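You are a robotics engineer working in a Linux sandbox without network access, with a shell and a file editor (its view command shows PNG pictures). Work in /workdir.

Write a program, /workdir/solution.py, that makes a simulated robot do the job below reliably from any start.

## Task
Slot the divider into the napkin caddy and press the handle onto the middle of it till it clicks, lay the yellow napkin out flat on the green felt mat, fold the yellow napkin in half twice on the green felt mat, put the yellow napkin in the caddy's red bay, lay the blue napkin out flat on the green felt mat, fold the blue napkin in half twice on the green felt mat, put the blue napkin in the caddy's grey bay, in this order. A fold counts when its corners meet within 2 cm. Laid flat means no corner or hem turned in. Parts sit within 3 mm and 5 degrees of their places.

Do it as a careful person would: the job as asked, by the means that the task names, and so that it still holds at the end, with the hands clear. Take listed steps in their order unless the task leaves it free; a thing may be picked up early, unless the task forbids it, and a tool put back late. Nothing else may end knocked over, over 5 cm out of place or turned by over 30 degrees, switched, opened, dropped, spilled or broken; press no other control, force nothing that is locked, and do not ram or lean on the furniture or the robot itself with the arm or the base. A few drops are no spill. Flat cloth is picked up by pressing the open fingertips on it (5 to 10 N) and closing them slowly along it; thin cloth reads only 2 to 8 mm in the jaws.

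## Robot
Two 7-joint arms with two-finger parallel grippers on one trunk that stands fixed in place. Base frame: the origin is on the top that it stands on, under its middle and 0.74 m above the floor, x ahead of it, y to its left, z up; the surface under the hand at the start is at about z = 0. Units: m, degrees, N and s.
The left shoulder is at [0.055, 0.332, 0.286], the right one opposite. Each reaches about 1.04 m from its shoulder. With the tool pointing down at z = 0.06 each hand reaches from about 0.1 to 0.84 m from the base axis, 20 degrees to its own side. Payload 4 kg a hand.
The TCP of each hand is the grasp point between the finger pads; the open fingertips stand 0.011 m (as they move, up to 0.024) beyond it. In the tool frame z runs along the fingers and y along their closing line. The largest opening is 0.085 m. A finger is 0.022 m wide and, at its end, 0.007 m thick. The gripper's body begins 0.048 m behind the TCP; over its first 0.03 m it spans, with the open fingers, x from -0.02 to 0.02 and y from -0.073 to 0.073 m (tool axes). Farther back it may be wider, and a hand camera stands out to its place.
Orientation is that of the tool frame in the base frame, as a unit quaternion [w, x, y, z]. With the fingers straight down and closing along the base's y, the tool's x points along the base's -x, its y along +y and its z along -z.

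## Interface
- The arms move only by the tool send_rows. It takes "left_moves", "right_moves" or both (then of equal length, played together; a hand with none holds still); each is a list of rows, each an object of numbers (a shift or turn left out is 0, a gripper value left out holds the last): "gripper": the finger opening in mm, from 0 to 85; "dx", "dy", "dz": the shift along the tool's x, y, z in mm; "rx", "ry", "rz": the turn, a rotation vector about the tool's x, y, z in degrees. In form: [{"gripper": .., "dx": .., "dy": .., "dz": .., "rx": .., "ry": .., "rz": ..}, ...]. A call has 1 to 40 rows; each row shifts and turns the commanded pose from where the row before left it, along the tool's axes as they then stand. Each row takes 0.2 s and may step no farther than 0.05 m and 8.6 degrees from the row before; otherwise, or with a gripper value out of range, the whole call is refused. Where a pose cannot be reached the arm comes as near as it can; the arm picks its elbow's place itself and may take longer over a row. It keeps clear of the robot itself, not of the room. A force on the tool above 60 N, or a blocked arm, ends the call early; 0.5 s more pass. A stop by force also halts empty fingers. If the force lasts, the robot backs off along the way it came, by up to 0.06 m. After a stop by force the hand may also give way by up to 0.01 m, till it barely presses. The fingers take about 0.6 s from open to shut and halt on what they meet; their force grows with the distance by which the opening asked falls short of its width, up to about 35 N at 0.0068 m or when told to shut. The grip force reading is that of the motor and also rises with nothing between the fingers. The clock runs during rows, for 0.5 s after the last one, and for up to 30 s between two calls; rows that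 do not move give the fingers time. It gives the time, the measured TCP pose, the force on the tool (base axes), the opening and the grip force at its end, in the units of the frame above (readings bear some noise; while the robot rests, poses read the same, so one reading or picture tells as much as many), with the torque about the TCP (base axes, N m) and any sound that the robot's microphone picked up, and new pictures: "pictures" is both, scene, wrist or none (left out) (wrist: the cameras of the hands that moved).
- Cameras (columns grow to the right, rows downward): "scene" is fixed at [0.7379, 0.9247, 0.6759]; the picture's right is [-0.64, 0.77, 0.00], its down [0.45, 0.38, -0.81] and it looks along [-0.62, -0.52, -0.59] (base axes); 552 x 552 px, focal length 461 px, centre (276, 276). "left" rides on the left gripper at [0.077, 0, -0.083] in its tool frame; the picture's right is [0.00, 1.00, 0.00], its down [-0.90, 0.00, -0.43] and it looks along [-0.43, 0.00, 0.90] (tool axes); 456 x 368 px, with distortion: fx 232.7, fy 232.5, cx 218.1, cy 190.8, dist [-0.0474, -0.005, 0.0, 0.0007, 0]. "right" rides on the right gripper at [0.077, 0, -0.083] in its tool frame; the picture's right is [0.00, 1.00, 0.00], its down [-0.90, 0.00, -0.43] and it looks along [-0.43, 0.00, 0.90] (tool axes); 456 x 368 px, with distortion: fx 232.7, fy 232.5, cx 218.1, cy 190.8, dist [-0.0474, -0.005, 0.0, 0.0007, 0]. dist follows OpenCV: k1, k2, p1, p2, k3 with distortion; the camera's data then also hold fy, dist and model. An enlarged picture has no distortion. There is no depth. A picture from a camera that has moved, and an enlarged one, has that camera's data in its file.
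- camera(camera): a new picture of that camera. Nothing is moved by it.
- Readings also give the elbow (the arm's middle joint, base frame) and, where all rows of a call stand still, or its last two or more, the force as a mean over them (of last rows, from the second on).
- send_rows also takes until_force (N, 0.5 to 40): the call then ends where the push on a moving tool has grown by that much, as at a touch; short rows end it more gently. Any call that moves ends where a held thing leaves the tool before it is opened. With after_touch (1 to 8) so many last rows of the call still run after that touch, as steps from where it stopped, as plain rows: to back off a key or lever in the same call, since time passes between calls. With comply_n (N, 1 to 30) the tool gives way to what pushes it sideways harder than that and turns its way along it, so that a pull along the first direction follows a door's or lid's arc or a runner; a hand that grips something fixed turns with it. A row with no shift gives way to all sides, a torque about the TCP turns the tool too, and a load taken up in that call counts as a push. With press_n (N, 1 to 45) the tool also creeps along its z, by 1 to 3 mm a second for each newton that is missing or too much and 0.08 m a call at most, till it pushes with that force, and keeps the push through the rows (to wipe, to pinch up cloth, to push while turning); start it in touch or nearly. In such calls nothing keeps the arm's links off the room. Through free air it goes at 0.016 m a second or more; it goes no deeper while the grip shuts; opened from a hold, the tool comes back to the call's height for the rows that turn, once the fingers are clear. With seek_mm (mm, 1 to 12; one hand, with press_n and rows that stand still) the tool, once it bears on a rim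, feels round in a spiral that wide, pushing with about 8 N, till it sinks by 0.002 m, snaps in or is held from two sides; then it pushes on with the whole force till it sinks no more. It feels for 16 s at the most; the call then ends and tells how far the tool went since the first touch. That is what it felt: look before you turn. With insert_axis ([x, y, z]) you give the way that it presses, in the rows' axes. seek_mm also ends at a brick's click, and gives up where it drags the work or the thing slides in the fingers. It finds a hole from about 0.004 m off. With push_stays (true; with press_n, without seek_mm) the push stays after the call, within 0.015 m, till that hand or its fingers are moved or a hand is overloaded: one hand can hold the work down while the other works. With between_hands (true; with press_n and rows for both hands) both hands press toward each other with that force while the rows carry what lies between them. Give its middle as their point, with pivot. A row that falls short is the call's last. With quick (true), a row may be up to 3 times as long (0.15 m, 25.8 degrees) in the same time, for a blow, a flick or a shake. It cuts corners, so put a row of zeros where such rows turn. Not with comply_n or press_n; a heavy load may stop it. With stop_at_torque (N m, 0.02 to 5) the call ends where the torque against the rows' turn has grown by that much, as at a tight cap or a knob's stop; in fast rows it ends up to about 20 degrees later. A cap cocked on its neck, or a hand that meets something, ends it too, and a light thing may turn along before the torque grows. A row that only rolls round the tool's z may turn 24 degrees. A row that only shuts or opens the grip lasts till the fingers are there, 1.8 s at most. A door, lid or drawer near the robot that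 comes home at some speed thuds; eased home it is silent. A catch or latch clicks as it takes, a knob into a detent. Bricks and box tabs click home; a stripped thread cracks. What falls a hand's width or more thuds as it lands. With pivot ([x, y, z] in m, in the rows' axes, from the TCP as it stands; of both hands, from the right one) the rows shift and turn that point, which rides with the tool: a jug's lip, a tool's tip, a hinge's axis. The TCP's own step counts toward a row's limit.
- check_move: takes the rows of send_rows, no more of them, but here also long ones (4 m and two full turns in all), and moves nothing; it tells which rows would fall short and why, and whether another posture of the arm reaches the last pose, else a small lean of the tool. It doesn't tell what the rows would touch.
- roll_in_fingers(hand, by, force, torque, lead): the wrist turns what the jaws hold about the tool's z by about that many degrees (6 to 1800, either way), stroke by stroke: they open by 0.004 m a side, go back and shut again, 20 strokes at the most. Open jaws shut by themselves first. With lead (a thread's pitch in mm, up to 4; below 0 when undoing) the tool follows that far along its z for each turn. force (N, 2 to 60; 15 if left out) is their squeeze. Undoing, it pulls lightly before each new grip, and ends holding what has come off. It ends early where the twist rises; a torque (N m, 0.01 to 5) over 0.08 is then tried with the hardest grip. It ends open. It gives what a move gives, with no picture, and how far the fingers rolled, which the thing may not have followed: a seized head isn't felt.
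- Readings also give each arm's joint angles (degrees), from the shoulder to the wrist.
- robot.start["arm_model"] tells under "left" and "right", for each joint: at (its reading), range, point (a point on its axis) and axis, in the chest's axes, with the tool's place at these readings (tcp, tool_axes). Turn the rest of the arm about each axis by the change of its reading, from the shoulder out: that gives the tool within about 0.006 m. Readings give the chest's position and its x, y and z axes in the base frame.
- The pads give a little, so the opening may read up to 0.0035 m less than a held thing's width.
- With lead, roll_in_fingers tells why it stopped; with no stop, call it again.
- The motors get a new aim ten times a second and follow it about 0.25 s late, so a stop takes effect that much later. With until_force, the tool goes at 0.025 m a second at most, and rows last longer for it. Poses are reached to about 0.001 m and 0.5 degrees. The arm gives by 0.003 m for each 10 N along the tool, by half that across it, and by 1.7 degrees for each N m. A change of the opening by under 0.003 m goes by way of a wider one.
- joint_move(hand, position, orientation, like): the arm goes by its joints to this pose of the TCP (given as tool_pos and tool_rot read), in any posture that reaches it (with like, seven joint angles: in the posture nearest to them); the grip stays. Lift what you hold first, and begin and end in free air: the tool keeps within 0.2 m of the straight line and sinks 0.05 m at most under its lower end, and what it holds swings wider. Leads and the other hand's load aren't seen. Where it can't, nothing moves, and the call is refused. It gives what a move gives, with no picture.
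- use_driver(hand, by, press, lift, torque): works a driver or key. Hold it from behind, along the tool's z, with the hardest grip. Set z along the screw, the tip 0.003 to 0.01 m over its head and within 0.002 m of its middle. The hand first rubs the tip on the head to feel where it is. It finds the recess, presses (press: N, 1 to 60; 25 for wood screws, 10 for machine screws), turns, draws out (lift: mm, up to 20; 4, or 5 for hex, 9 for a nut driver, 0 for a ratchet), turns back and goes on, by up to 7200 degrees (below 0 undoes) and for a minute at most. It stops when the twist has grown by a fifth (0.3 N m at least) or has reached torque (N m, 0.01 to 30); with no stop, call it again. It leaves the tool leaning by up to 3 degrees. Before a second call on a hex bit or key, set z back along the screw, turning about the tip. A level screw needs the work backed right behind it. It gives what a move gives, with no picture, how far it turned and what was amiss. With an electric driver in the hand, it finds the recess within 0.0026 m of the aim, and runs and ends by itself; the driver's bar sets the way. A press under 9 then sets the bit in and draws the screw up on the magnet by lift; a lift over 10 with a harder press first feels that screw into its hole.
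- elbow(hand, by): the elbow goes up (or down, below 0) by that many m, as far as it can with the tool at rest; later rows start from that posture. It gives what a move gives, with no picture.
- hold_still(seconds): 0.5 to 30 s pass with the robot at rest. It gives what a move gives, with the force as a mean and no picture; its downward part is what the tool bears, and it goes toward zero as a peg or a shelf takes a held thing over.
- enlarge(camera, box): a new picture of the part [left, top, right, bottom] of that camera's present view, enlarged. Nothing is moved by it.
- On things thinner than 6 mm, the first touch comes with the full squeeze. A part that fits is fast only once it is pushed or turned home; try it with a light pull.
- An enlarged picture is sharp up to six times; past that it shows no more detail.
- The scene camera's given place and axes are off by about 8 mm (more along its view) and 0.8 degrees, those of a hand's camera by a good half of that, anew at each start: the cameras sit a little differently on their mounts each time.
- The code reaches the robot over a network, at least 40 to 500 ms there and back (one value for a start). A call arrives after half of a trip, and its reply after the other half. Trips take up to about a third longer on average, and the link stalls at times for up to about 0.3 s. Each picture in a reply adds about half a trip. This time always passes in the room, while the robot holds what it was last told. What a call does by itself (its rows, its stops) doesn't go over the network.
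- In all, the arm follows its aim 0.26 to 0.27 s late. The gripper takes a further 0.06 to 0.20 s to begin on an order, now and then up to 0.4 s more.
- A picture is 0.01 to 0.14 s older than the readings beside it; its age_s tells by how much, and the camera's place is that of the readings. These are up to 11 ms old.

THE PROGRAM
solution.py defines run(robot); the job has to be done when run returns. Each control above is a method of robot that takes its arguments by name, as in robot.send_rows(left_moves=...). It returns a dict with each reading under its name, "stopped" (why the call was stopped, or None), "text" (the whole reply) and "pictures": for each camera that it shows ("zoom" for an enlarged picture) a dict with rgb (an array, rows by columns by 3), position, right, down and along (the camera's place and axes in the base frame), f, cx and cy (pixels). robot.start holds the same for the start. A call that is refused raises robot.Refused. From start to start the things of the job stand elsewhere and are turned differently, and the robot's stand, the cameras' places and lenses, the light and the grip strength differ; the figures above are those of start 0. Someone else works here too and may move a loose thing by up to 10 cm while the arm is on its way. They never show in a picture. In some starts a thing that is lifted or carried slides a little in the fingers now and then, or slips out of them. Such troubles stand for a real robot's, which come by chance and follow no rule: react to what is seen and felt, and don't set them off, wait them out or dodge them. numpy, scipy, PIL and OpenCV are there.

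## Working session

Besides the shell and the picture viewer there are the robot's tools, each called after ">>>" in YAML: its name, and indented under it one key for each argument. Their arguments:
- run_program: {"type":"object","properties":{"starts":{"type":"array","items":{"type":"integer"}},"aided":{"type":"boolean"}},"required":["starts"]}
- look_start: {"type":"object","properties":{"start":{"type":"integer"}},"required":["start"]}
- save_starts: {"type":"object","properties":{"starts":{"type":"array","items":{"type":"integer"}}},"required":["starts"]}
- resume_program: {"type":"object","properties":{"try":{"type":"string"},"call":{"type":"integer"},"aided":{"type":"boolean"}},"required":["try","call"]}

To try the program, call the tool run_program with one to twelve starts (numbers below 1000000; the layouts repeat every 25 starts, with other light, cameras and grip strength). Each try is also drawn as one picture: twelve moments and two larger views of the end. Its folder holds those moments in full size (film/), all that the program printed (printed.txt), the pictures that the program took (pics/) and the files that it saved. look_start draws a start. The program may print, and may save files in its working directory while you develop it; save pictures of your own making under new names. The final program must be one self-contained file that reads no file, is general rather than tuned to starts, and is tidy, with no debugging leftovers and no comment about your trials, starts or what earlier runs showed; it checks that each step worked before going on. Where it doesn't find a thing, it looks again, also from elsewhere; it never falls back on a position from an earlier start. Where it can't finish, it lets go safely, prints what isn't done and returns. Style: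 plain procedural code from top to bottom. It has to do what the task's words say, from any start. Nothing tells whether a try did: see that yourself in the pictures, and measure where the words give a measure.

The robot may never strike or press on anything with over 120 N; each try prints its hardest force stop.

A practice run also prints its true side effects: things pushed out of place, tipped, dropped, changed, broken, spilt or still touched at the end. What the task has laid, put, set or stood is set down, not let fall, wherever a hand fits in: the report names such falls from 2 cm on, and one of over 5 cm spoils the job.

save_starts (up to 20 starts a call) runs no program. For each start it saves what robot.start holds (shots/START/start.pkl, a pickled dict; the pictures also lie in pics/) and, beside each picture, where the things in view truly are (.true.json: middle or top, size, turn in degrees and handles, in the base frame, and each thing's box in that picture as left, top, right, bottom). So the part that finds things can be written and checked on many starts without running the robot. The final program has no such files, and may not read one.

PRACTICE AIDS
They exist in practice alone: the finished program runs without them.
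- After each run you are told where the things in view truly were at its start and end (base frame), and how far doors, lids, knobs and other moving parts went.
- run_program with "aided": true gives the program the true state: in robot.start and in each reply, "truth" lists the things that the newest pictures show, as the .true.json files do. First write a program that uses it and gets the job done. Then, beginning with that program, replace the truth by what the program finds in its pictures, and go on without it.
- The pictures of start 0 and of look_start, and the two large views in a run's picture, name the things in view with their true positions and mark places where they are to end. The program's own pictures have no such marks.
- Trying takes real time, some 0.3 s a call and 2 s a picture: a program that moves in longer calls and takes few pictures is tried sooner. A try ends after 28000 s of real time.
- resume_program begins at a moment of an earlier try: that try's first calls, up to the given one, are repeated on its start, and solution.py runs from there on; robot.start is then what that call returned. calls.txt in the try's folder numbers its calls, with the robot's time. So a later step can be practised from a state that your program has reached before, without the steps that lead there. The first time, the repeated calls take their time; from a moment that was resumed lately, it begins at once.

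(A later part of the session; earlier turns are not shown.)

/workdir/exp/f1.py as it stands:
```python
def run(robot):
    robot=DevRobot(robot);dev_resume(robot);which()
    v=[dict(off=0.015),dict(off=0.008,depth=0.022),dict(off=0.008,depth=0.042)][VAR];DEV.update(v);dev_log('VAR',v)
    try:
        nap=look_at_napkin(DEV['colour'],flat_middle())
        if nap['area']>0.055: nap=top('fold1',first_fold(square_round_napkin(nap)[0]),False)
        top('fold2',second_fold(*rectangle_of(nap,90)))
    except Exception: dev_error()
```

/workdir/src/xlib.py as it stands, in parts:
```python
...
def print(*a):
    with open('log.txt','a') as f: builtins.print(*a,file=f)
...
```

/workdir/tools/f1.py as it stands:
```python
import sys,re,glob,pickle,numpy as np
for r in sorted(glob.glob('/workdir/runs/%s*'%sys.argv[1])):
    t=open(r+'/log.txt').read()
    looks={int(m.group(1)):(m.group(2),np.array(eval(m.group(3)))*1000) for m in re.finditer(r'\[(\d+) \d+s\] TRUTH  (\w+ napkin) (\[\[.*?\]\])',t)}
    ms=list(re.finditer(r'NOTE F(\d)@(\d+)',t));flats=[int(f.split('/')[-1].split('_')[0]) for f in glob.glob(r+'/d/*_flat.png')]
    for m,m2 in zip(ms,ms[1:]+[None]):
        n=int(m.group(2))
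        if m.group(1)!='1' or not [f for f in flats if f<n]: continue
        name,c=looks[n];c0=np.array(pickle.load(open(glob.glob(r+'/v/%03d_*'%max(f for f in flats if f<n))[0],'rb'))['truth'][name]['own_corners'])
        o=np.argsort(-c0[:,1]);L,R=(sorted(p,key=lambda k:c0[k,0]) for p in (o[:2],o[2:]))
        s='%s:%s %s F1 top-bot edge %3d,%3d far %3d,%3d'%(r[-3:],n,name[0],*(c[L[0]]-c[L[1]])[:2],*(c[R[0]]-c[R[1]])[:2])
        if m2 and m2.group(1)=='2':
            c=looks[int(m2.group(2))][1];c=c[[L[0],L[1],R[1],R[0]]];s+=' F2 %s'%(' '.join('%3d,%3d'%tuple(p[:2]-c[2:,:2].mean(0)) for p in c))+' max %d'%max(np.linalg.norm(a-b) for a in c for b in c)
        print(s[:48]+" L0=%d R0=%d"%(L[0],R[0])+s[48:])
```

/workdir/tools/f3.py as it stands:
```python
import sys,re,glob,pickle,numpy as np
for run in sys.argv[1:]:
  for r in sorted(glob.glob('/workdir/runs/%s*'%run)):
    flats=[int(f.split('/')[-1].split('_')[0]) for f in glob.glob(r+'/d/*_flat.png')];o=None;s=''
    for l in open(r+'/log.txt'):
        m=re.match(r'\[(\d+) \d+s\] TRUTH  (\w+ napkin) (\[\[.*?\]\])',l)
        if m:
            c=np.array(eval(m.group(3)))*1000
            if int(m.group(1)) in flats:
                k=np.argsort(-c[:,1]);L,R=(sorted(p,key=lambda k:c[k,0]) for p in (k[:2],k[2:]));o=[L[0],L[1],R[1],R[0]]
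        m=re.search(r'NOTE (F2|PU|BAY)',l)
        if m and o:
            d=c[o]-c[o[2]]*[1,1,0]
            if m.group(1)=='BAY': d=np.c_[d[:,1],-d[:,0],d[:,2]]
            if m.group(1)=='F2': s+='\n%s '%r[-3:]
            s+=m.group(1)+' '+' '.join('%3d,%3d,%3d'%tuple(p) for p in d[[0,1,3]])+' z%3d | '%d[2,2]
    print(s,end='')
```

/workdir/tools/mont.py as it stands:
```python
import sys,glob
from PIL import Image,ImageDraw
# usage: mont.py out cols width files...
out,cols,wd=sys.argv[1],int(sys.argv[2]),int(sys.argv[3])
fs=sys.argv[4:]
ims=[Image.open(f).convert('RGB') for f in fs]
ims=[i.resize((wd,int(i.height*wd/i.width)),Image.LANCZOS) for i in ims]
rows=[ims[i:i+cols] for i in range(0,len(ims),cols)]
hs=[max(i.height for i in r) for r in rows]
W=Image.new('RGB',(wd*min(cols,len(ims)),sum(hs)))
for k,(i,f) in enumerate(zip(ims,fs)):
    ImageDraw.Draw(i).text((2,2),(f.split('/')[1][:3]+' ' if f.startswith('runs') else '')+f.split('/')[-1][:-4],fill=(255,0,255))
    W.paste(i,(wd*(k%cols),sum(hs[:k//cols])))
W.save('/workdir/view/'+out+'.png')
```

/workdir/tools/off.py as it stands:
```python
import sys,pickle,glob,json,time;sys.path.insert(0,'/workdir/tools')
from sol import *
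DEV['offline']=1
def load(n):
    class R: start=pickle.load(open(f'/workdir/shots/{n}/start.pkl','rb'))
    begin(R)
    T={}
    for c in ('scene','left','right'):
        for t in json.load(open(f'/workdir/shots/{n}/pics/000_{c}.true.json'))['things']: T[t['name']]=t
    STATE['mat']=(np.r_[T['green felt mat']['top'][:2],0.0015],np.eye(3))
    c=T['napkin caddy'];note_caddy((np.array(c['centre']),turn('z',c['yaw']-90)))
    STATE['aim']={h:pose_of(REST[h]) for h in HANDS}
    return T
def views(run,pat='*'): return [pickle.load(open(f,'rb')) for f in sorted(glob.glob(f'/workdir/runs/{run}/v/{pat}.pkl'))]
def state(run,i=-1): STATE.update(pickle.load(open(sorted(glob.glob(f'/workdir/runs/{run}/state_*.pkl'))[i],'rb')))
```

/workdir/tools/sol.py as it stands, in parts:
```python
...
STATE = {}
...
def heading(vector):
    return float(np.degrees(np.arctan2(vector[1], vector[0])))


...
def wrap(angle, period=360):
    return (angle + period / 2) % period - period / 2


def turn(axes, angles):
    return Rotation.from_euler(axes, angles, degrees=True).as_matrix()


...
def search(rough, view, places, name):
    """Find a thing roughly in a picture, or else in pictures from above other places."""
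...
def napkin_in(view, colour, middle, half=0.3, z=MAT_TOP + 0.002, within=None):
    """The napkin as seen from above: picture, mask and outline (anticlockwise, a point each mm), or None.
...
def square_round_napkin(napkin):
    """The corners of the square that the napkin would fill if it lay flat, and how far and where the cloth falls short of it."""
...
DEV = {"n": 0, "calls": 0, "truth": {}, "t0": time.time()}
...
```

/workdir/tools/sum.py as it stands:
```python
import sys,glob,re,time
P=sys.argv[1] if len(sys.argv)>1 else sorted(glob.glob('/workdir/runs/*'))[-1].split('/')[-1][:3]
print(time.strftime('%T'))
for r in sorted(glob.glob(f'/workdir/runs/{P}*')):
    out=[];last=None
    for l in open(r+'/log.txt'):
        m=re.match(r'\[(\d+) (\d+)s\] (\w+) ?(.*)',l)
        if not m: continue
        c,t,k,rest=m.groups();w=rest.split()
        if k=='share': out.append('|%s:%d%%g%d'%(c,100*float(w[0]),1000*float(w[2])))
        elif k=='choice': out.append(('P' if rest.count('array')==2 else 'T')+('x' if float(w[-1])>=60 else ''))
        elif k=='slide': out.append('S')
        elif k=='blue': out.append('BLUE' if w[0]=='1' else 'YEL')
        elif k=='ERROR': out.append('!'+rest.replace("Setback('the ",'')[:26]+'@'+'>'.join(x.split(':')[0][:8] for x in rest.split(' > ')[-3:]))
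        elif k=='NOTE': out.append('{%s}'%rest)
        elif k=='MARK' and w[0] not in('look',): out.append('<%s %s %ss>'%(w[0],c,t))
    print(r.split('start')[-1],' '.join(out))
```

```bash
cd /workdir; python3 tools/sum.py 086 | sed 's/|[0-9]*:/|/g; s/!TimeoutError.*//; s/{W [^}]*}//g; s/{ov [^}]*}//g'; python3 tools/f1.py 086; python3 tools/f3.py 086
```

```text
04:51:47
962 |24%g214 T |35%g202 P |37%g140 P |68%g97 P |89%g19 S |97%g6 S |97%g6 S |98%g5 {F1@122 8 11} {rect 272 134 g5} {depth 25}  {end 0 -1 137} {F2@136 13} {rect 139 135 g4 b9}  {end 4 0 145} {end 13 -2 146} {PU 14 ov 26 28 23 16} {end 5 -3 148}  {H 26 0.0034} <hang 157 406s> {L 31} {BAY 13} {rect 138 134 g5 b8} 
963 |26%g187 T {again 0.0001} |35%g200 P |59%g167 P |85%g27 S |97%g14 S |97%g6 S |98%g14 S |97%g5 S |99%g12 P |97%g25 S |97%g11 S |99%g11 S |98%g8 S |100%g9 S |98%g8 S 
964 |31%g197 T |37%g165 T |39%g157 P |54%g162 P |90%g20 S |98%g8 S |96%g12 S |99%g6 {F1@117 7 11} {rect 274 132 g6} {depth 23}  {end 3 2 135} {F2@132 10} {rect 138 133 g3 b4}  {end -10 -1 130} {end 14 -2 131} {PU 11 ov 24 29 30 20} {end 5 -2 130}  {H 40 0.0043} <hang 154 409s> {L 40} {BAY 13} {rect 130 132 g7 b1} 
965 |29%g195 T {again 0.0} |38%g181 P |59%g155 P |85%g29 S |96%g22 S |97%g13 S |95%g13 S |98%g6 {F1@119 5 12} {rect 272 132 g6} {depth 21}  {end 7 7 139} {F2@134 16} {rect 138 140 g7 b7}  {end 0 -7 144} {end 11 -3 145} {PU 20 ov 25 26 29 29} {end 2 -3 144}  {H 26 0.0029} <hang 155 416s> {L 20} {BAY 19} {rect 138 139 g6 b9} 
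966 |26%g192 T |33%g149 P |37%g185 T |47%g137 P {again 0.0} |51%g179 P |87%g26 S |98%g9 S |96%g8 S |98%g4 {F1@141 3 26} {rect 274 137 g3} {depth 24}  {end 11 -3 132} {F2@156 19} {rect 139 137 g4 b13}  {end 2 0 134} {end 17 1 134} {PU 27 ov 23 28 24 24} {end 7 1 134}  {H 38 0.0027} <hang 178 476s> {L 25} {BAY 20} {rect 137 138 g6 b11} 
967 |24%g216 T |31%g190 T |38%g161 P |54%g108 P |70%g73 S |77%g82 P {again 0.0} !left hand has no cloth') o@spread_b>pinch>check_ho |76%g89 P |46%g191 P |86%g32 S |98%g6 {F1@152 6 9} {rect 271 133 g5} {depth 22}  {end 12 4 136} {F2@167 8} {rect 139 137 g3 b11}  {end 5 3 139} {end 13 3 138} {PU 11 ov 22 19 19 20} {end 4 6 132}  {H 43 0.0042} <hang 188 515s> {L 34} {BAY 24} {rect 137 135 g4 b11} 
968 |29%g202 T |33%g207 P |35%g218 P {again 0.0} !right hand has no cloth') @spread_b>pinch>check_ho |35%g219 P |43%g167 P |71%g91 P |92%g25 S |96%g13 S |97%g10 S |94%g12 S |95%g11 S |97%g6 {F1@170 27 76} {rect 276 143 g12} |52%g142 T 
969 |29%g178 T |40%g204 P |66%g80 P |94%g13 S |97%g6 S |99%g5 {F1@98 5 5} {rect 272 135 g4} {depth 23}  {end -3 0 133} {F2@113 6} {rect 141 137 g4 b12}  {end 0 2 137} {end 12 2 139} {PU 8 ov 30 27 31 30} {end 2 2 139}  {H 22 0.0027} <hang 134 328s> {L 14} {BAY 7} {rect 139 138 g2 b12} 
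970 |25%g194 T |34%g212 P |54%g160 P |56%g165 P |85%g31 S |97%g12 S |97%g8 S |99%g7 {F1@122 13 20} {rect 271 130 g7} {depth 22}  {end 1 1 136} {F2@136 16} {rect 137 134 g3 b2}  {end 1 -6 137} {end 12 -4 134} {PU 22 ov 13 7 27 13} {end 6 -4 134}  {H 37 0.0032} <hang 157 405s> {L 37} {BAY 19} {rect 134 135 g3 b4} 
971 |24%g213 T |38%g177 P |31%g207 P |46%g177 P |92%g19 S |97%g9 S |97%g6 S |98%g5 {F1@118 37 82} {rect 285 131 g25} |49%g164 T |35%g182 P |48%g151 P |54%g134 P |53%g165 P 
972 |27%g178 T |35%g148 P |37%g215 P |35%g215 P |55%g172 P {again 0.0} !right hand has no cloth') @spread_b>pinch>check_ho |53%g174 P |80%g39 S |98%g15 S |97%g17 S |93%g17 S |96%g14 S |98%g12 P |98%g13 S |96%g8 S 
973 |29%g188 T |42%g173 P |50%g182 Px T |43%g184 P |49%g196 P |66%g94 P |88%g25 S |94%g14 S |96%g8 S |97%g6 {F1@147 1 11} {rect 272 131 g4} {depth 23}  {end 0 -2 134} {F2@161 9} {rect 140 134 g4 b14}  {end 0 -3 130} {end 7 -4 133} {PU 18 ov 27 29 17 19} {end 0 -3 131}  {H 47 0.0026} <hang 183 469s> {L 39} {BAY 14} {rect 138 133 g2 b11} 
962:122 y F1 top-bot edge   1,  8 far   7, -1 F2 L0=2 R0=3  -4,  1   3, -9   2,  0  -2,  0 max 13
964:117 y F1 top-bot edge   5,  4 far  10,  5 F2 L0=2 R0=3   3,  1   3, -3   5, -1  -5,  1 max 10
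965:119 y F1 top-bot edge   1,  7 far  -2,  5 F2 L0=3 R0=0  -7,  9   1,  0   2, -4  -2,  4 max 16
966:141 y F1 top-bot edge   5, 13 far  -3, -2 F2 L0=1 R0=0 -11,  3   0, -7   0,  0   0,  0 max 19
967:152 y F1 top-bot edge  -1,  5 far  -6,  0 F2 L0=1 R0=2  -5,  5   1,  0   0, -2   0,  2 max 8
968:170 y F1 top-bot edge -14, 73 far -27,  2 L0=3 R0=0
969:98 y F1 top-bot edge   3,  5 far   5,  0 F2  L0=0 R0=1 -1,  5   0,  0   2,  0  -2,  0 max 6
970:122 y F1 top-bot edge  19,  7 far  10,  8 F2 L0=2 R0=1   9,  3   7,  0   5, -3  -5,  3 max 17
971:118 y F1 top-bot edge -27, 75 far -33,-17 L0=3 R0=0
973:147 y F1 top-bot edge   5,  4 far   0, -1 F2 L0=1 R0=2  -5,  1   2, -4   2,  0  -2,  0 max 9

962 F2  -6,  1,  7   1,-10,  7  -4, -1,  4 z  6 | PU  -3,  3, -8   2, -7,-15 -10, -3,-19 z-18 | BAY -10,  1, 12   2, -5, 11  -5, -1,  7 z  9 | 
964 F2  -2,  2,  5  -2, -2,  5 -10,  2,  4 z  4 | PU   6,  3,-27   5, -2,-26  -4,  4,-22 z-31 | BAY  -4,  8,  7  -1,  3,  7 -12,  6,  7 z  7 | 
965 F2  -9, 13,  9  -1,  4,  4  -4,  8,  4 z  4 | PU   3, 17,-13   3,  7,-22  -1,  8,-21 z-24 | BAY  -8, 17, 13   0, 10,  7  -8,  9,  7 z  7 | 
966 F2 -11,  3, 17   0, -8,  5   1, -1,  4 z  4 | PU   4,  4,  3   0, -6,-19  -1, -1,-24 z-21 | BAY -10,  4, 24  -1, -3,  8  -2,  1,  7 z  7 | 
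967 F2  -5,  7,  6   2,  2,  6   1,  4,  4 z  5 | PU  -1,  8,-16   2,  4,-23  -1,  4,-26 z-24 | BAY  -6, 15, 26   0,  6, 20 -16,  3,  7 z 15 | 
969 F2  -3,  5,  7  -2, -1,  7  -4, -1,  4 z  6 | PU  -1,  6,-11  -1,  0,-13  -4, -1,-15 z-16 | BAY  -4,  6, 11  -2,  1,  9  -4,  0,  7 z  9 | 
970 F2   4,  6, 12   2,  3,  4 -11,  6,  4 z  4 | PU  14,  6,-26   0,  2,-29  -6, 10,-16 z-30 | BAY   1,  7, 15  -1,  6,  7 -16, 11,  7 z  7 | 
973 F2  -7,  2,  6   0, -4,  6  -4,  1,  4 z  4 | PU  10,  5, -9   8, -1,-21  -2,  4,-23 z-24 | BAY  -1, 11, 19   3,  5, 17   0,  1,  8 z  9 | 
```

```bash
cd /workdir && ls runs/086_start963/d runs/086_start972/d runs/086_start968/d | tr '\n' ' '; grep -E "first_fold" runs/086_start968/calls.log runs/086_start971/calls.log runs/086_start969/calls.log | cut -d: -f2- | cut -c1-200; python3 tools/mont.py a 4 400 runs/086_start968/d/*_{flat,fold1}.png runs/086_start971/d/*_{flat,fold1}.png $(ls runs/086_start963/d/*_{slide,pick}.png | sort | sed -n '7p;9p') $(ls runs/086_start972/d/*_slide.png | sed -n '3p;5p')
```

```text
runs/086_start963/d: 032_pick.png 049_pick.png 056_hang.png 062_pick.png 069_hang.png 075_slide.png 084_slide.png 092_slide.png 100_slide.png 108_slide.png 116_pick.png 123_hang.png 129_slide.png 137_slide.png 146_slide.png 154_slide.png 162_slide.png 170_slide.png  runs/086_start968/d: 032_pick.png 045_pick.png 052_hang.png 058_pick.png 075_pick.png 082_hang.png 088_pick.png 095_hang.png 101_pick.png 109_hang.png 116_slide.png 125_slide.png 133_stroke.png 142_slide.png 150_slide.png 158_flat.png 170_fold1.png 170_pick.png  runs/086_start972/d: 032_pick.png 043_pick.png 050_hang.png 056_pick.png 063_hang.png 069_pick.png 077_hang.png 084_pick.png 100_pick.png 107_hang.png 113_slide.png 121_slide.png 129_stroke.png 139_slide.png 147_slide.png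 155_pick.png 162_hang.png 168_slide.png 176_slide.png 163 438.6 first_fold>pinch>shut [5] {'press_n': 6} L 264.3,510.7,29.0 w5.1 F-1.7,-0.6,4.7 j33/-12 R 263.6,276.5,28.3 w2.2 F0.5,0.1,7.2 j61/-14  
164 444.7 advance>first_fold>move [27]  L 474.6,443.1,148.7 w2.1 F-0.5,-0.6,-0.2 j30/-26 R 245.9,442.0,143.6 w2.2 F-0.3,1.3,0.2 j62/-6  
165 449.0 advance>first_fold>move [18]  L 474.7,279.7,37.7 w2.1 F-0.1,0.6,-0.7 j43/-34 R 245.5,278.1,36.6 w2.2 F0.7,0.6,0.5 j61/-1  
166 450.5 first_fold>let_go>set_grip [2]  L 474.7,279.7,37.7 w27.7 F-0.1,0.2,-0.2 j43/-34 R 245.5,278.0,36.1 w28.1 F-0.4,-0.3,-0.6 j61/-1  
167 452.6 first_fold>let_go>move [7]  L 476.4,253.2,94.4 w27.7 F-0.4,-0.2,-0.2 j38/-38 R 245.9,254.2,93.0 w28.1 F0.0,0.0,0.2 j54/-1  
111 297.0 first_fold>pinch>shut [5] {'press_n': 6} L 270.3,508.9,29.1 w3.9 F1.0,0.3,5.7 j32/-7 R 262.6,276.6,28.3 w4.4 F-0.8,0.5,5.9 j60/-8  
112 303.1 advance>first_fold>move [27]  L 474.3,444.3,144.7 w2.0 F-1.9,-0.5,-0.6 j29/-16 R 245.6,443.3,142.2 w2.2 F1.2,0.0,0.2 j62/0  
113 307.4 advance>first_fold>move [18]  L 474.4,278.3,38.4 w2.0 F-2.3,0.7,-0.6 j41/-25 R 245.4,278.8,36.8 w2.2 F1.2,0.9,0.8 j61/3  
114 309.1 first_fold>let_go>set_grip [2]  L 475.0,278.4,38.0 w28.0 F0.3,0.2,0.5 j41/-26 R 244.8,278.1,36.1 w28.0 F0.1,0.3,0.1 j61/3  
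115 311.2 first_fold>let_go>move [7]  L 475.3,255.2,94.2 w28.0 F0.2,-0.3,0.2 j35/-29 R 244.8,254.2,93.1 w28.0 F-0.8,-0.2,0.2 j54/3  
91 232.6 first_fold>pinch>shut [5] {'press_n': 6} L 248.1,506.3,29.3 w2.1 F0.5,-1.5,5.9 j31/-3 R 247.9,273.3,28.7 w4.8 F1.9,0.2,5.5 j59/1  
92 238.6 advance>first_fold>move [27]  L 423.2,443.3,145.4 w2.1 F-0.7,0.7,-0.1 j24/-15 R 192.2,438.2,139.3 w1.9 F-0.2,0.9,-0.1 j52/2  
93 242.8 advance>first_fold>move [18]  L 423.7,278.1,37.1 w2.1 F-0.9,-1.4,0.8 j37/-24 R 193.1,274.9,35.4 w1.9 F0.4,0.9,0.7 j55/14  
94 244.2 first_fold>let_go>set_grip [2]  L 423.7,278.1,37.1 w27.8 F-0.4,-0.2,-0.2 j37/-24 R 193.1,274.9,35.4 w28.0 F-0.3,-0.5,-0.7 j55/14  
95 246.1 first_fold>let_go>move [7]  L 423.6,253.8,93.1 w27.8 F0.3,0.5,-0.1 j31/-30 R 193.6,250.0,91.8 w28.0 F-0.4,0.3,0.0 j46/14  
```

View /workdir/view/a.png

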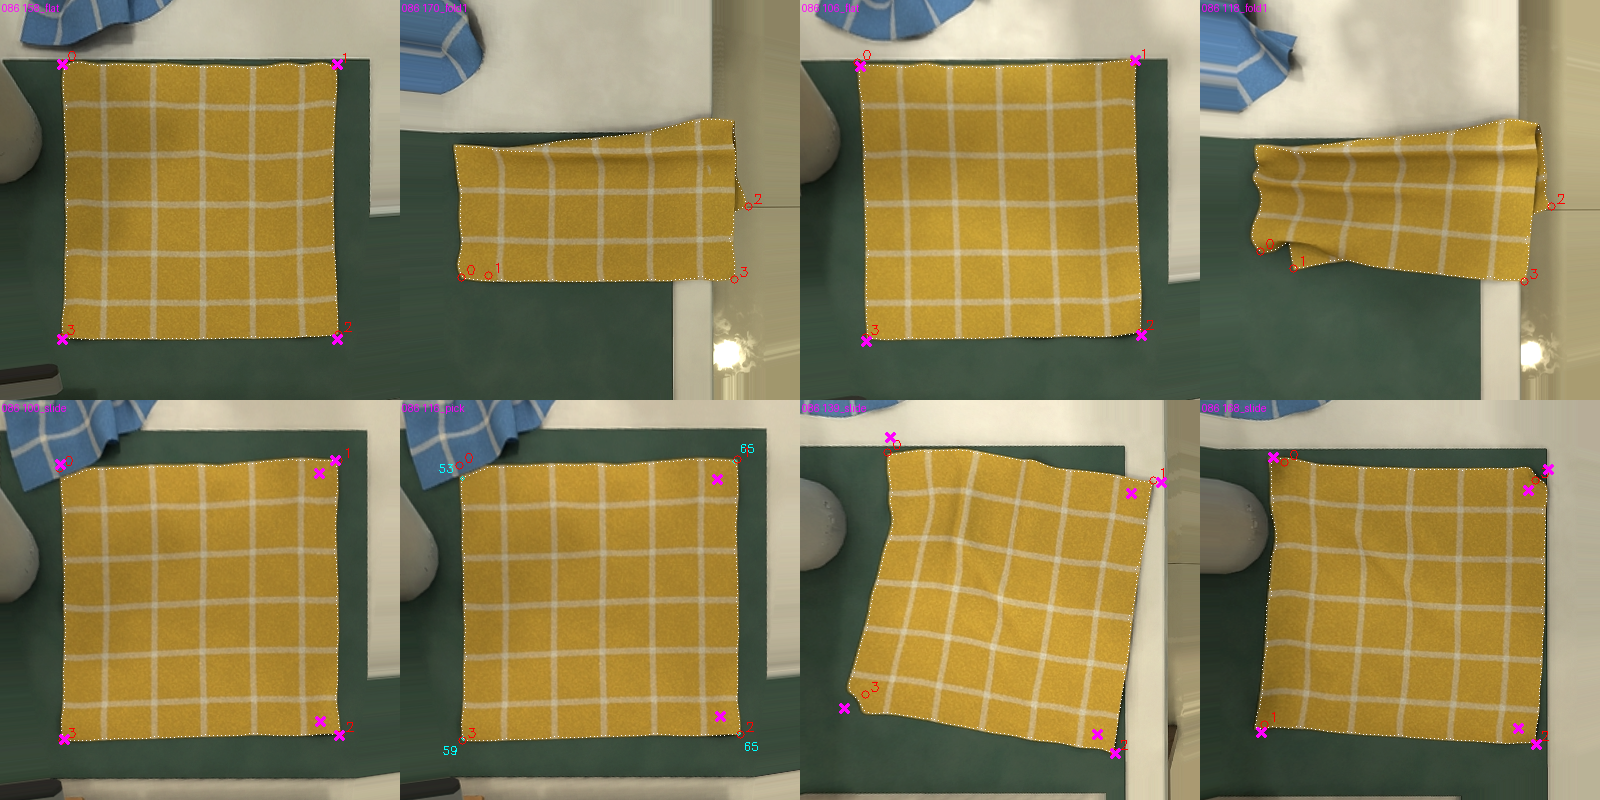

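```bash
cd /workdir && cat > tools/f4.py <<'EOF'
import sys,re,glob,pickle,numpy as np
rows=[]
for run in sys.argv[1:]:
  for r in sorted(glob.glob('/workdir/runs/%s*'%run)):
    flats=[int(f.split('/')[-1].split('_')[0]) for f in glob.glob(r+'/d/*_flat.png')];o=None;s=''
    for l in open(r+'/log.txt'):
        m=re.match(r'\[(\d+) \d+s\] TRUTH  (\w+ napkin) (\[\[.*?\]\])',l)
        if m:
            c=np.array(eval(m.group(3)))*1000
            if int(m.group(1)) in flats:
                k=np.argsort(-c[:,1]);L,R=(sorted(p,key=lambda k:c[k,0]) for p in (k[:2],k[2:]));o=[L[0],L[1],R[1],R[0]];z=c[o,2]
        m=re.search(r'NOTE (F2|BAY)',l)
        if m and o:
            d=c[o]-c[o[2]]*[1,1,0];mx=max(np.linalg.norm(a-b) for a in c for b in c)
            if m.group(1)=='F2': d2=d;m2=mx
            else:
                d=np.c_[d[:,1],-d[:,0],d[:,2]]
                rows.append((z[0]+z[3],'%s %s flatz %2d %2d %2d %2d | F2 %2d L0z %2d R0x %3d | BAY %2d L0z %2d R1z %2d dR0 %3d,%3d dL0 %3d,%3d'%(r[-3:],'eo'[o[0]%2],*z,m2,d2[0,2],d2[3,0],mx,d[0,2],d[2,2],*(d-d2)[3,:2],*(d-d2)[0,:2])));o=None
for _,s in sorted(rows): print(s)
EOF
python3 tools/f4.py 072 073 074 075 086
```

```text
616 e flatz  4  3  4  4 | F2 21 L0z  5 R0x  -5 | BAY 13 L0z  9 R1z  7 dR0   0, -3 dL0   1,  2
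702 e flatz  4  4  4  4 | F2  8 L0z  6 R0x  -8 | BAY  9 L0z 10 R1z  9 dR0   1, -1 dL0   4, -4
704 o flatz  4  4  4  4 | F2 32 L0z  9 R0x   1 | BAY 25 L0z 10 R1z  7 dR0  -5, -7 dL0  -5, -4
707 o flatz  4  4  4  4 | F2 11 L0z  4 R0x  -1 | BAY 11 L0z 12 R1z  7 dR0  -9,  4 dL0  -5,  4
713 e flatz  4  9  4  4 | F2 21 L0z  8 R0x  -7 | BAY 59 L0z 22 R1z  7 dR0 -36,-39 dL0  -2,  4
718 e flatz  4  4  4  4 | F2 17 L0z  6 R0x  -8 | BAY 18 L0z 11 R1z  7 dR0   0,  0 dL0   4, -2
815 o flatz  4  4  4  4 | F2 11 L0z  4 R0x  -1 | BAY 10 L0z  9 R1z  7 dR0  -5, -2 dL0  -1, -2
822 o flatz  4  4  4  4 | F2 16 L0z  4 R0x  -2 | BAY 19 L0z 21 R1z  7 dR0  -2, -4 dL0   8,  1
902 e flatz  4  4  4  4 | F2 18 L0z 17 R0x -18 | BAY 12 L0z 11 R1z  9 dR0   6,  2 dL0   0, -1
905 e flatz  4  3  4  4 | F2 12 L0z  5 R0x -11 | BAY 15 L0z  8 R1z  7 dR0  -4, -1 dL0  -1, -1
908 o flatz  4  4  4  4 | F2 27 L0z  4 R0x -12 | BAY 38 L0z  7 R1z  7 dR0 -10,  7 dL0  -2,  1
911 o flatz  4  4 13  4 | F2 25 L0z  6 R0x -13 | BAY 27 L0z  8 R1z 13 dR0  -5, -1 dL0  -5, -1
924 e flatz  4  4  4  4 | F2 13 L0z 13 R0x  -5 | BAY 13 L0z 17 R1z  7 dR0  -1,  3 dL0  -1,  0
942 o flatz  4  6  4  4 | F2 12 L0z  7 R0x   2 | BAY 149 L0z 10 R1z  7 dR0 -143,-24 dL0   0, -1
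944 o flatz  4  3 10  4 | F2 15 L0z  4 R0x   2 | BAY 13 L0z  8 R1z 10 dR0  -4,  1 dL0  -3,  0
964 e flatz  4  4  4  4 | F2 10 L0z  5 R0x -10 | BAY 13 L0z  7 R1z  7 dR0  -2,  4 dL0  -2,  6
967 o flatz  4  4  4  4 | F2  8 L0z  6 R0x   1 | BAY 24 L0z 26 R1z 15 dR0 -17, -1 dL0  -1,  8
969 e flatz  4  3  6  4 | F2  6 L0z  7 R0x  -4 | BAY  7 L0z 11 R1z  9 dR0   0,  1 dL0  -1,  1
921 e flatz  4  4  4  5 | F2 27 L0z  4 R0x -25 | BAY 26 L0z  7 R1z  7 dR0   2,  2 dL0   0,  1
903 o flatz  6  4  3  4 | F2 12 L0z 11 R0x  -8 | BAY 15 L0z 14 R1z  7 dR0  -1,  3 dL0  -1,  4
932 e flatz  4 12  4  6 | F2 11 L0z  6 R0x -11 | BAY 20 L0z 11 R1z  7 dR0  -8,  5 dL0  -2,  2
709 o flatz  7 10  3  4 | F2 13 L0z  8 R0x  -7 | BAY 16 L0z 12 R1z  7 dR0  -4,  5 dL0  -5,  4
900 e flatz  4  4  8  7 | F2 18 L0z 10 R0x -17 | BAY 19 L0z 15 R1z 11 dR0   0,  2 dL0   0, -1
940 o flatz  4  4  4  7 | F2  9 L0z  7 R0x   0 | BAY 12 L0z 10 R1z  9 dR0 -10,  0 dL0  -4, -1
819 e flatz  4  5  3  8 | F2 18 L0z  6 R0x -10 | BAY 14 L0z 11 R1z  7 dR0   0, -1 dL0   1, -2
703 e flatz  4  4  4 10 | F2 18 L0z  4 R0x  -6 | BAY 19 L0z  8 R1z  7 dR0   0,  1 dL0   2, -5
820 e flatz  8 14  4  6 | F2 14 L0z 15 R0x -12 | BAY 13 L0z 18 R1z  7 dR0   2,  0 dL0   2, -2
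938 o flatz  7  4  4  7 | F2 15 L0z  7 R0x   1 | BAY 22 L0z 13 R1z  7 dR0  -6,-17 dL0  -1,  7
965 o flatz 10  4  4  4 | F2 16 L0z  9 R0x  -4 | BAY 19 L0z 13 R1z  7 dR0  -4,  1 dL0   1,  4
962 e flatz  4  4  3 12 | F2 13 L0z  7 R0x  -4 | BAY 13 L0z 12 R1z  9 dR0  -1,  0 dL0  -4,  0
973 o flatz  4  6  2 12 | F2  9 L0z  6 R0x  -4 | BAY 14 L0z 19 R1z  9 dR0   4,  0 dL0   6,  9
966 o flatz 14  9  3  4 | F2 19 L0z 17 R0x   1 | BAY 20 L0z 24 R1z  7 dR0  -3,  2 dL0   1,  1
929 e flatz  4  6  4 15 | F2 15 L0z  7 R0x -14 | BAY 20 L0z 11 R1z  7 dR0  -3,  5 dL0   0,  1
970 e flatz  9 16  4 10 | F2 17 L0z 12 R0x -11 | BAY 19 L0z 15 R1z  7 dR0  -5,  5 dL0  -3,  1
701 e flatz 15 11  4  6 | F2 22 L0z 17 R0x  -6 | BAY 21 L0z 18 R1z  9 dR0   1,  1 dL0   4, -2
945 e flatz 13 15  4  8 | F2 17 L0z 16 R0x -12 | BAY 22 L0z 20 R1z  7 dR0  -7,  3 dL0  -3,  0
806 e flatz  8  8  4 14 | F2 15 L0z 12 R0x -15 | BAY 26 L0z 25 R1z  7 dR0   0, -1 dL0  10, -6
814 e flatz  4  4  4 18 | F2 14 L0z  6 R0x -13 | BAY 52 L0z  8 R1z  7 dR0  -9,  2 dL0  37,-12
817 e flatz  7  4  4 16 | F2 25 L0z 11 R0x -21 | BAY 26 L0z 17 R1z  7 dR0  -1,  1 dL0   0, -1
812 e flatz 12  2  1 20 | F2 13 L0z 16 R0x  -8 | BAY 13 L0z 18 R1z  7 dR0   0, -1 dL0   0, -4
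```

```bash
cd /workdir && python3 tools/mont.py a 5 340 $(for s in 967 970 969 966; do d=runs/086_start$s/d; ls $d/*_pushed.png; ls $d/*_shut.png | tail -n 1; ls $d/*_hang.png | tail -n 1; ls $d/*_laid.png $d/*_bay.png; done)
```

```text
(no output)
```

View /workdir/view/a.png

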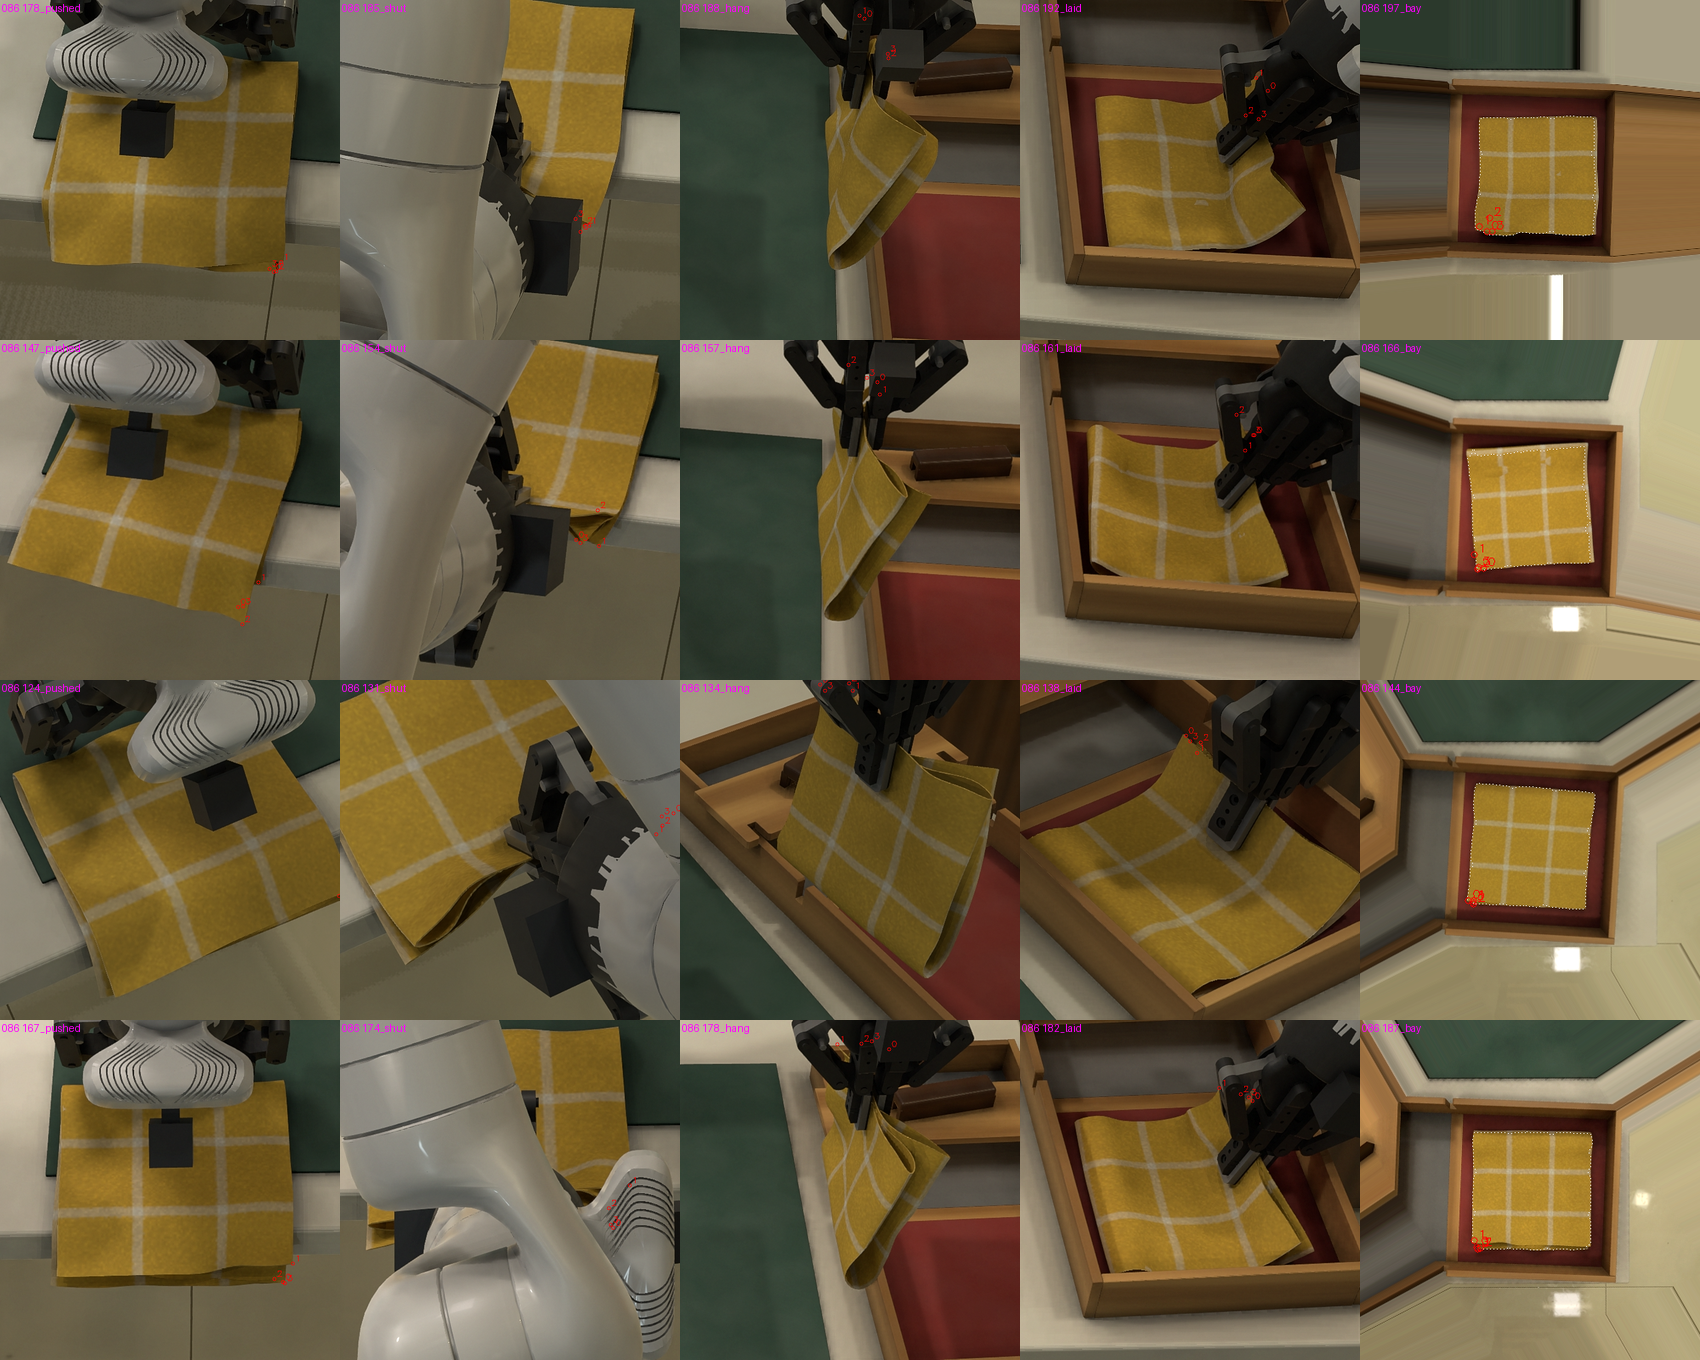

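```bash
cd /workdir && cat tools/mock.py | head -30; cat > /tmp/reg.py <<'EOF'
import sys,pickle,re,glob; sys.path.insert(0,'/workdir/tools')
from mock import *
DEV['offline']=1
rows=[]
for run in ('072','073','074','075','086'):
  for r in sorted(glob.glob('/workdir/runs/%s*'%run)):
    t=open(r+'/log.txt').read()
    looks={int(m.group(1)):(m.group(2),np.array(eval(m.group(3)))*1000) for m in re.finditer(r'\[(\d+) \d+s\] TRUTH  (\w+ napkin) (\[\[.*?\]\])',t)}
    flats=[int(f.split('/')[-1].split('_')[0]) for f in glob.glob(r+'/d/*_flat.png')]
    for m in re.finditer(r'NOTE F1@(\d+)',t):
        n=int(m.group(1));f=max([f for f in flats if f<n],default=0)
        if not f or n-f>22: continue
        name,c=looks[n];c0=looks[f][1];STATE.update(pickle.load(open(r+'/state_%03d.pkl'%f,'rb')))
        v=pickle.load(open(glob.glob(r+'/v/%03d_*'%f)[0],'rb'));nap=napkin_in(v,name.split()[0],c0.mean(0)[:2]/1000)
        sq,gap,_=square_round_napkin(nap);a=wrap(heading(sq[1]-sq[0]),90);P=(nap['outline']-sq.mean(0))@turn('z',a)[:2,:2]*1000
        fit=lambda ax,s:np.polyfit(*(lambda q:(q[:,1-ax]/137,q[:,ax]-s*137.5))(P[(s*P[:,ax]>120)&(abs(P[:,1-ax])<115)]),1)
        F,B,Lf,Rt=fit(0,1),fit(0,-1),fit(1,1),fit(1,-1)
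        o=np.argsort(-c0[:,1]);L,R=(sorted(p,key=lambda k:c0[k,0]) for p in (o[:2],o[2:]))
        e,fa=(c[L[0]]-c[L[1]])[:2],(c[R[0]]-c[R[1]])[:2]
        if abs(e[1])>40: continue
        rows.append([int(run),int(r[-3:]),L[0]%2,(F[0]+B[0])/2,(Lf[0]+Rt[0])/2,(F[1]+B[1])/2,*e,*fa])
A=np.array(rows);np.save('/tmp/A.npy',A)
for r in A[np.argsort(A[:,3]+A[:,4])]: print('%d %s fb%5.1f lr%5.1f off%5.1f | %3d %3d  %3d %3d'%(r[1],'eo'[int(r[2])],*r[3:]),end=' ;; ' if r[1]%2 else '\n')
A=A[A[:,0]>=74]
X=np.c_[np.ones(len(A)),A[:,0]==86,A[:,3]+A[:,4],A[:,3]-A[:,4],A[:,5]]
for j in range(6,10):
    b=np.linalg.lstsq(X,A[:,j],rcond=None)[0];print('\n',j,b.round(2),A[:,j].std().round(1),(A[:,j]-X@b).std().round(1),end='')
EOF
python3 /tmp/reg.py
```

```text
from off import *
import sol
class Mock:
    Refused=KeyError
    def __init__(s):
        s.r=dict(STATE['reply']);s.pose={h:STATE['aim'][h] for h in HANDS};STATE['robot']=s;STATE['reply']=s.send_rows(left_moves=[{}])
    def send_rows(s,**k):
        r=dict(s.r);r['stopped']=None
        for h in HANDS:
            p,m=s.pose[h];assert len(k.get(h+'_moves',[]))<=40
            for row in k.get(h+'_moves',[]):
                d=np.array([row.get(a,0) for a in ('dx','dy','dz')])/1e3;w=np.array([row.get(a,0) for a in ('rx','ry','rz')])
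                assert k.get('quick') or (np.linalg.norm(d)<=0.05 and np.linalg.norm(w)<=8.6),row
                p=p+m@d;m=m@Rotation.from_rotvec(w,degrees=True).as_matrix()
                if 'gripper' in row: assert 0<=row['gripper']<=85;r[h+'_grip_width']=max(row['gripper']/1e3,0.0025)
            s.pose[h]=p,m;r[h+'_tool_pos']=list(p);r[h+'_tool_rot']=list(np.roll(Rotation.from_matrix(m).as_quat(),1))
            r[h+'_contact_force']=r[h+'_mean force']=np.array([0,0,k.get('press_n',0)]);r[h+'_elbow']=solve_arm(h,p[None],m[None])[1][0]
        r['t']+=0.5+0.2*max(len(k.get(h+'_moves',[])) for h in HANDS);s.r=r;return r
def mock(n):
    T=load(n);Mock();STATE['front']=STATE['mat'][0][0]+0.223
    sol.snapshot=sol.close_up=sol.dev_snap=sol.dev_mark=sol.dev_tips=lambda *a,**k:None
    return T
def err():
    e=sys.exc_info();return repr(e[1])+' '+">".join("%s:%d"%(f.name,f.lineno) for f in traceback.extract_tb(e[2])[-4:])
814 e fb -2.4 lr -1.9 off  0.3 |   1   8   12  -6
902 e fb -1.6 lr -2.6 off -0.3 |   5   3    8   0
701 e fb -2.5 lr -1.4 off  0.1 |  13   9    4   3 ;; 964 e fb -1.4 lr -2.3 off  0.3 |   5   4   10   5
938 o fb -1.8 lr -1.8 off  0.6 |   6  13   -4   3
903 o fb -0.8 lr -2.6 off  0.3 |   3   3    5  -2 ;; 806 e fb -1.5 lr -1.9 off  0.1 |   9  10    6   0
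970 e fb -1.7 lr -1.6 off -0.0 |  19   7   10   8
718 e fb -1.4 lr -1.7 off  0.9 |   2  13    6   2
819 e fb -1.8 lr -1.2 off -0.4 |   6  13    4   0 ;; 702 e fb -1.6 lr -1.3 off  0.3 |   2   7   12   1
939 e fb -0.7 lr -1.8 off  0.6 |   4   3    7   1 ;; 945 e fb -1.1 lr -1.3 off  0.3 |  18   3    9   0 ;; 940 o fb -0.9 lr -1.3 off  0.0 |  -1   7    0  -2
973 o fb -0.7 lr -1.5 off  0.0 |   5   4    0  -1 ;; 704 o fb -2.1 lr -0.0 off  0.3 |  -8   9  -14  20
812 e fb -0.7 lr -1.4 off  0.6 |   3   8   11  -5
820 e fb -0.9 lr -1.2 off -0.3 |  16   9    5   1
965 o fb -0.8 lr -1.1 off  0.7 |   1   7   -2   5 ;; 713 e fb -0.4 lr -1.4 off  0.1 |   2  14    5   2 ;; 616 e fb -0.9 lr -0.9 off -0.0 |   1   5    3   3
900 e fb -0.8 lr -1.0 off  0.2 |   4   9    8   1
905 e fb -0.6 lr -1.1 off  0.5 |   3   8    8   1 ;; 911 o fb -1.0 lr -0.5 off  0.7 |   1  12    2   2 ;; 921 e fb -0.8 lr -0.7 off -0.2 |   8   0   10   4 ;; 817 e fb -0.3 lr -1.0 off -0.0 |   5  -2   12   6 ;; 929 e fb -0.8 lr -0.5 off  0.0 |   8   0   12   2 ;; 823 o fb -0.5 lr -0.6 off  0.2 |   4   9    1   0 ;; 962 e fb -0.1 lr -1.0 off -0.0 |   1   8    7  -1
969 e fb -0.8 lr -0.3 off  0.8 |   3   5    5   0 ;; 822 o fb -0.3 lr -0.7 off  0.1 |  -3  16   -2  -2
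703 e fb  0.1 lr -0.8 off  0.3 |   0  12    6   2 ;; 932 e fb -0.2 lr -0.2 off -0.2 |   9   1    6   1
815 o fb -0.3 lr -0.1 off  0.7 |  -1   9   -1   2 ;; 908 o fb  0.2 lr -0.3 off  0.7 |  -1  13   -3   1
924 e fb  0.3 lr  0.1 off  0.2 |   3   8    4   1
966 o fb  0.4 lr -0.0 off -0.2 |   5  13   -3  -2
709 o fb  0.4 lr  0.6 off -0.1 |   2  12   -4  -7 ;; 944 o fb  1.1 lr  0.7 off  0.2 |  -2  15   -6  -1
707 o fb  1.6 lr  1.2 off  0.2 |  -7   4   -2  -1 ;; 942 o fb  1.5 lr  1.5 off  0.7 |  -7   8   -7  -5
967 o fb  1.8 lr  1.6 off  0.0 |  -1   5   -6   0 ;; 
 6 [ 4.6   0.82 -1.86 -4.45 -6.42] 5.6 3.8
 7 [6.19 0.23 0.65 0.37 4.29] 4.2 3.8
 8 [ 3.25 -1.15 -1.97 -2.17 -5.31] 5.8 4.1
 9 [ 0.16  1.47 -0.85 -2.37 -0.19] 2.7 2.0
```

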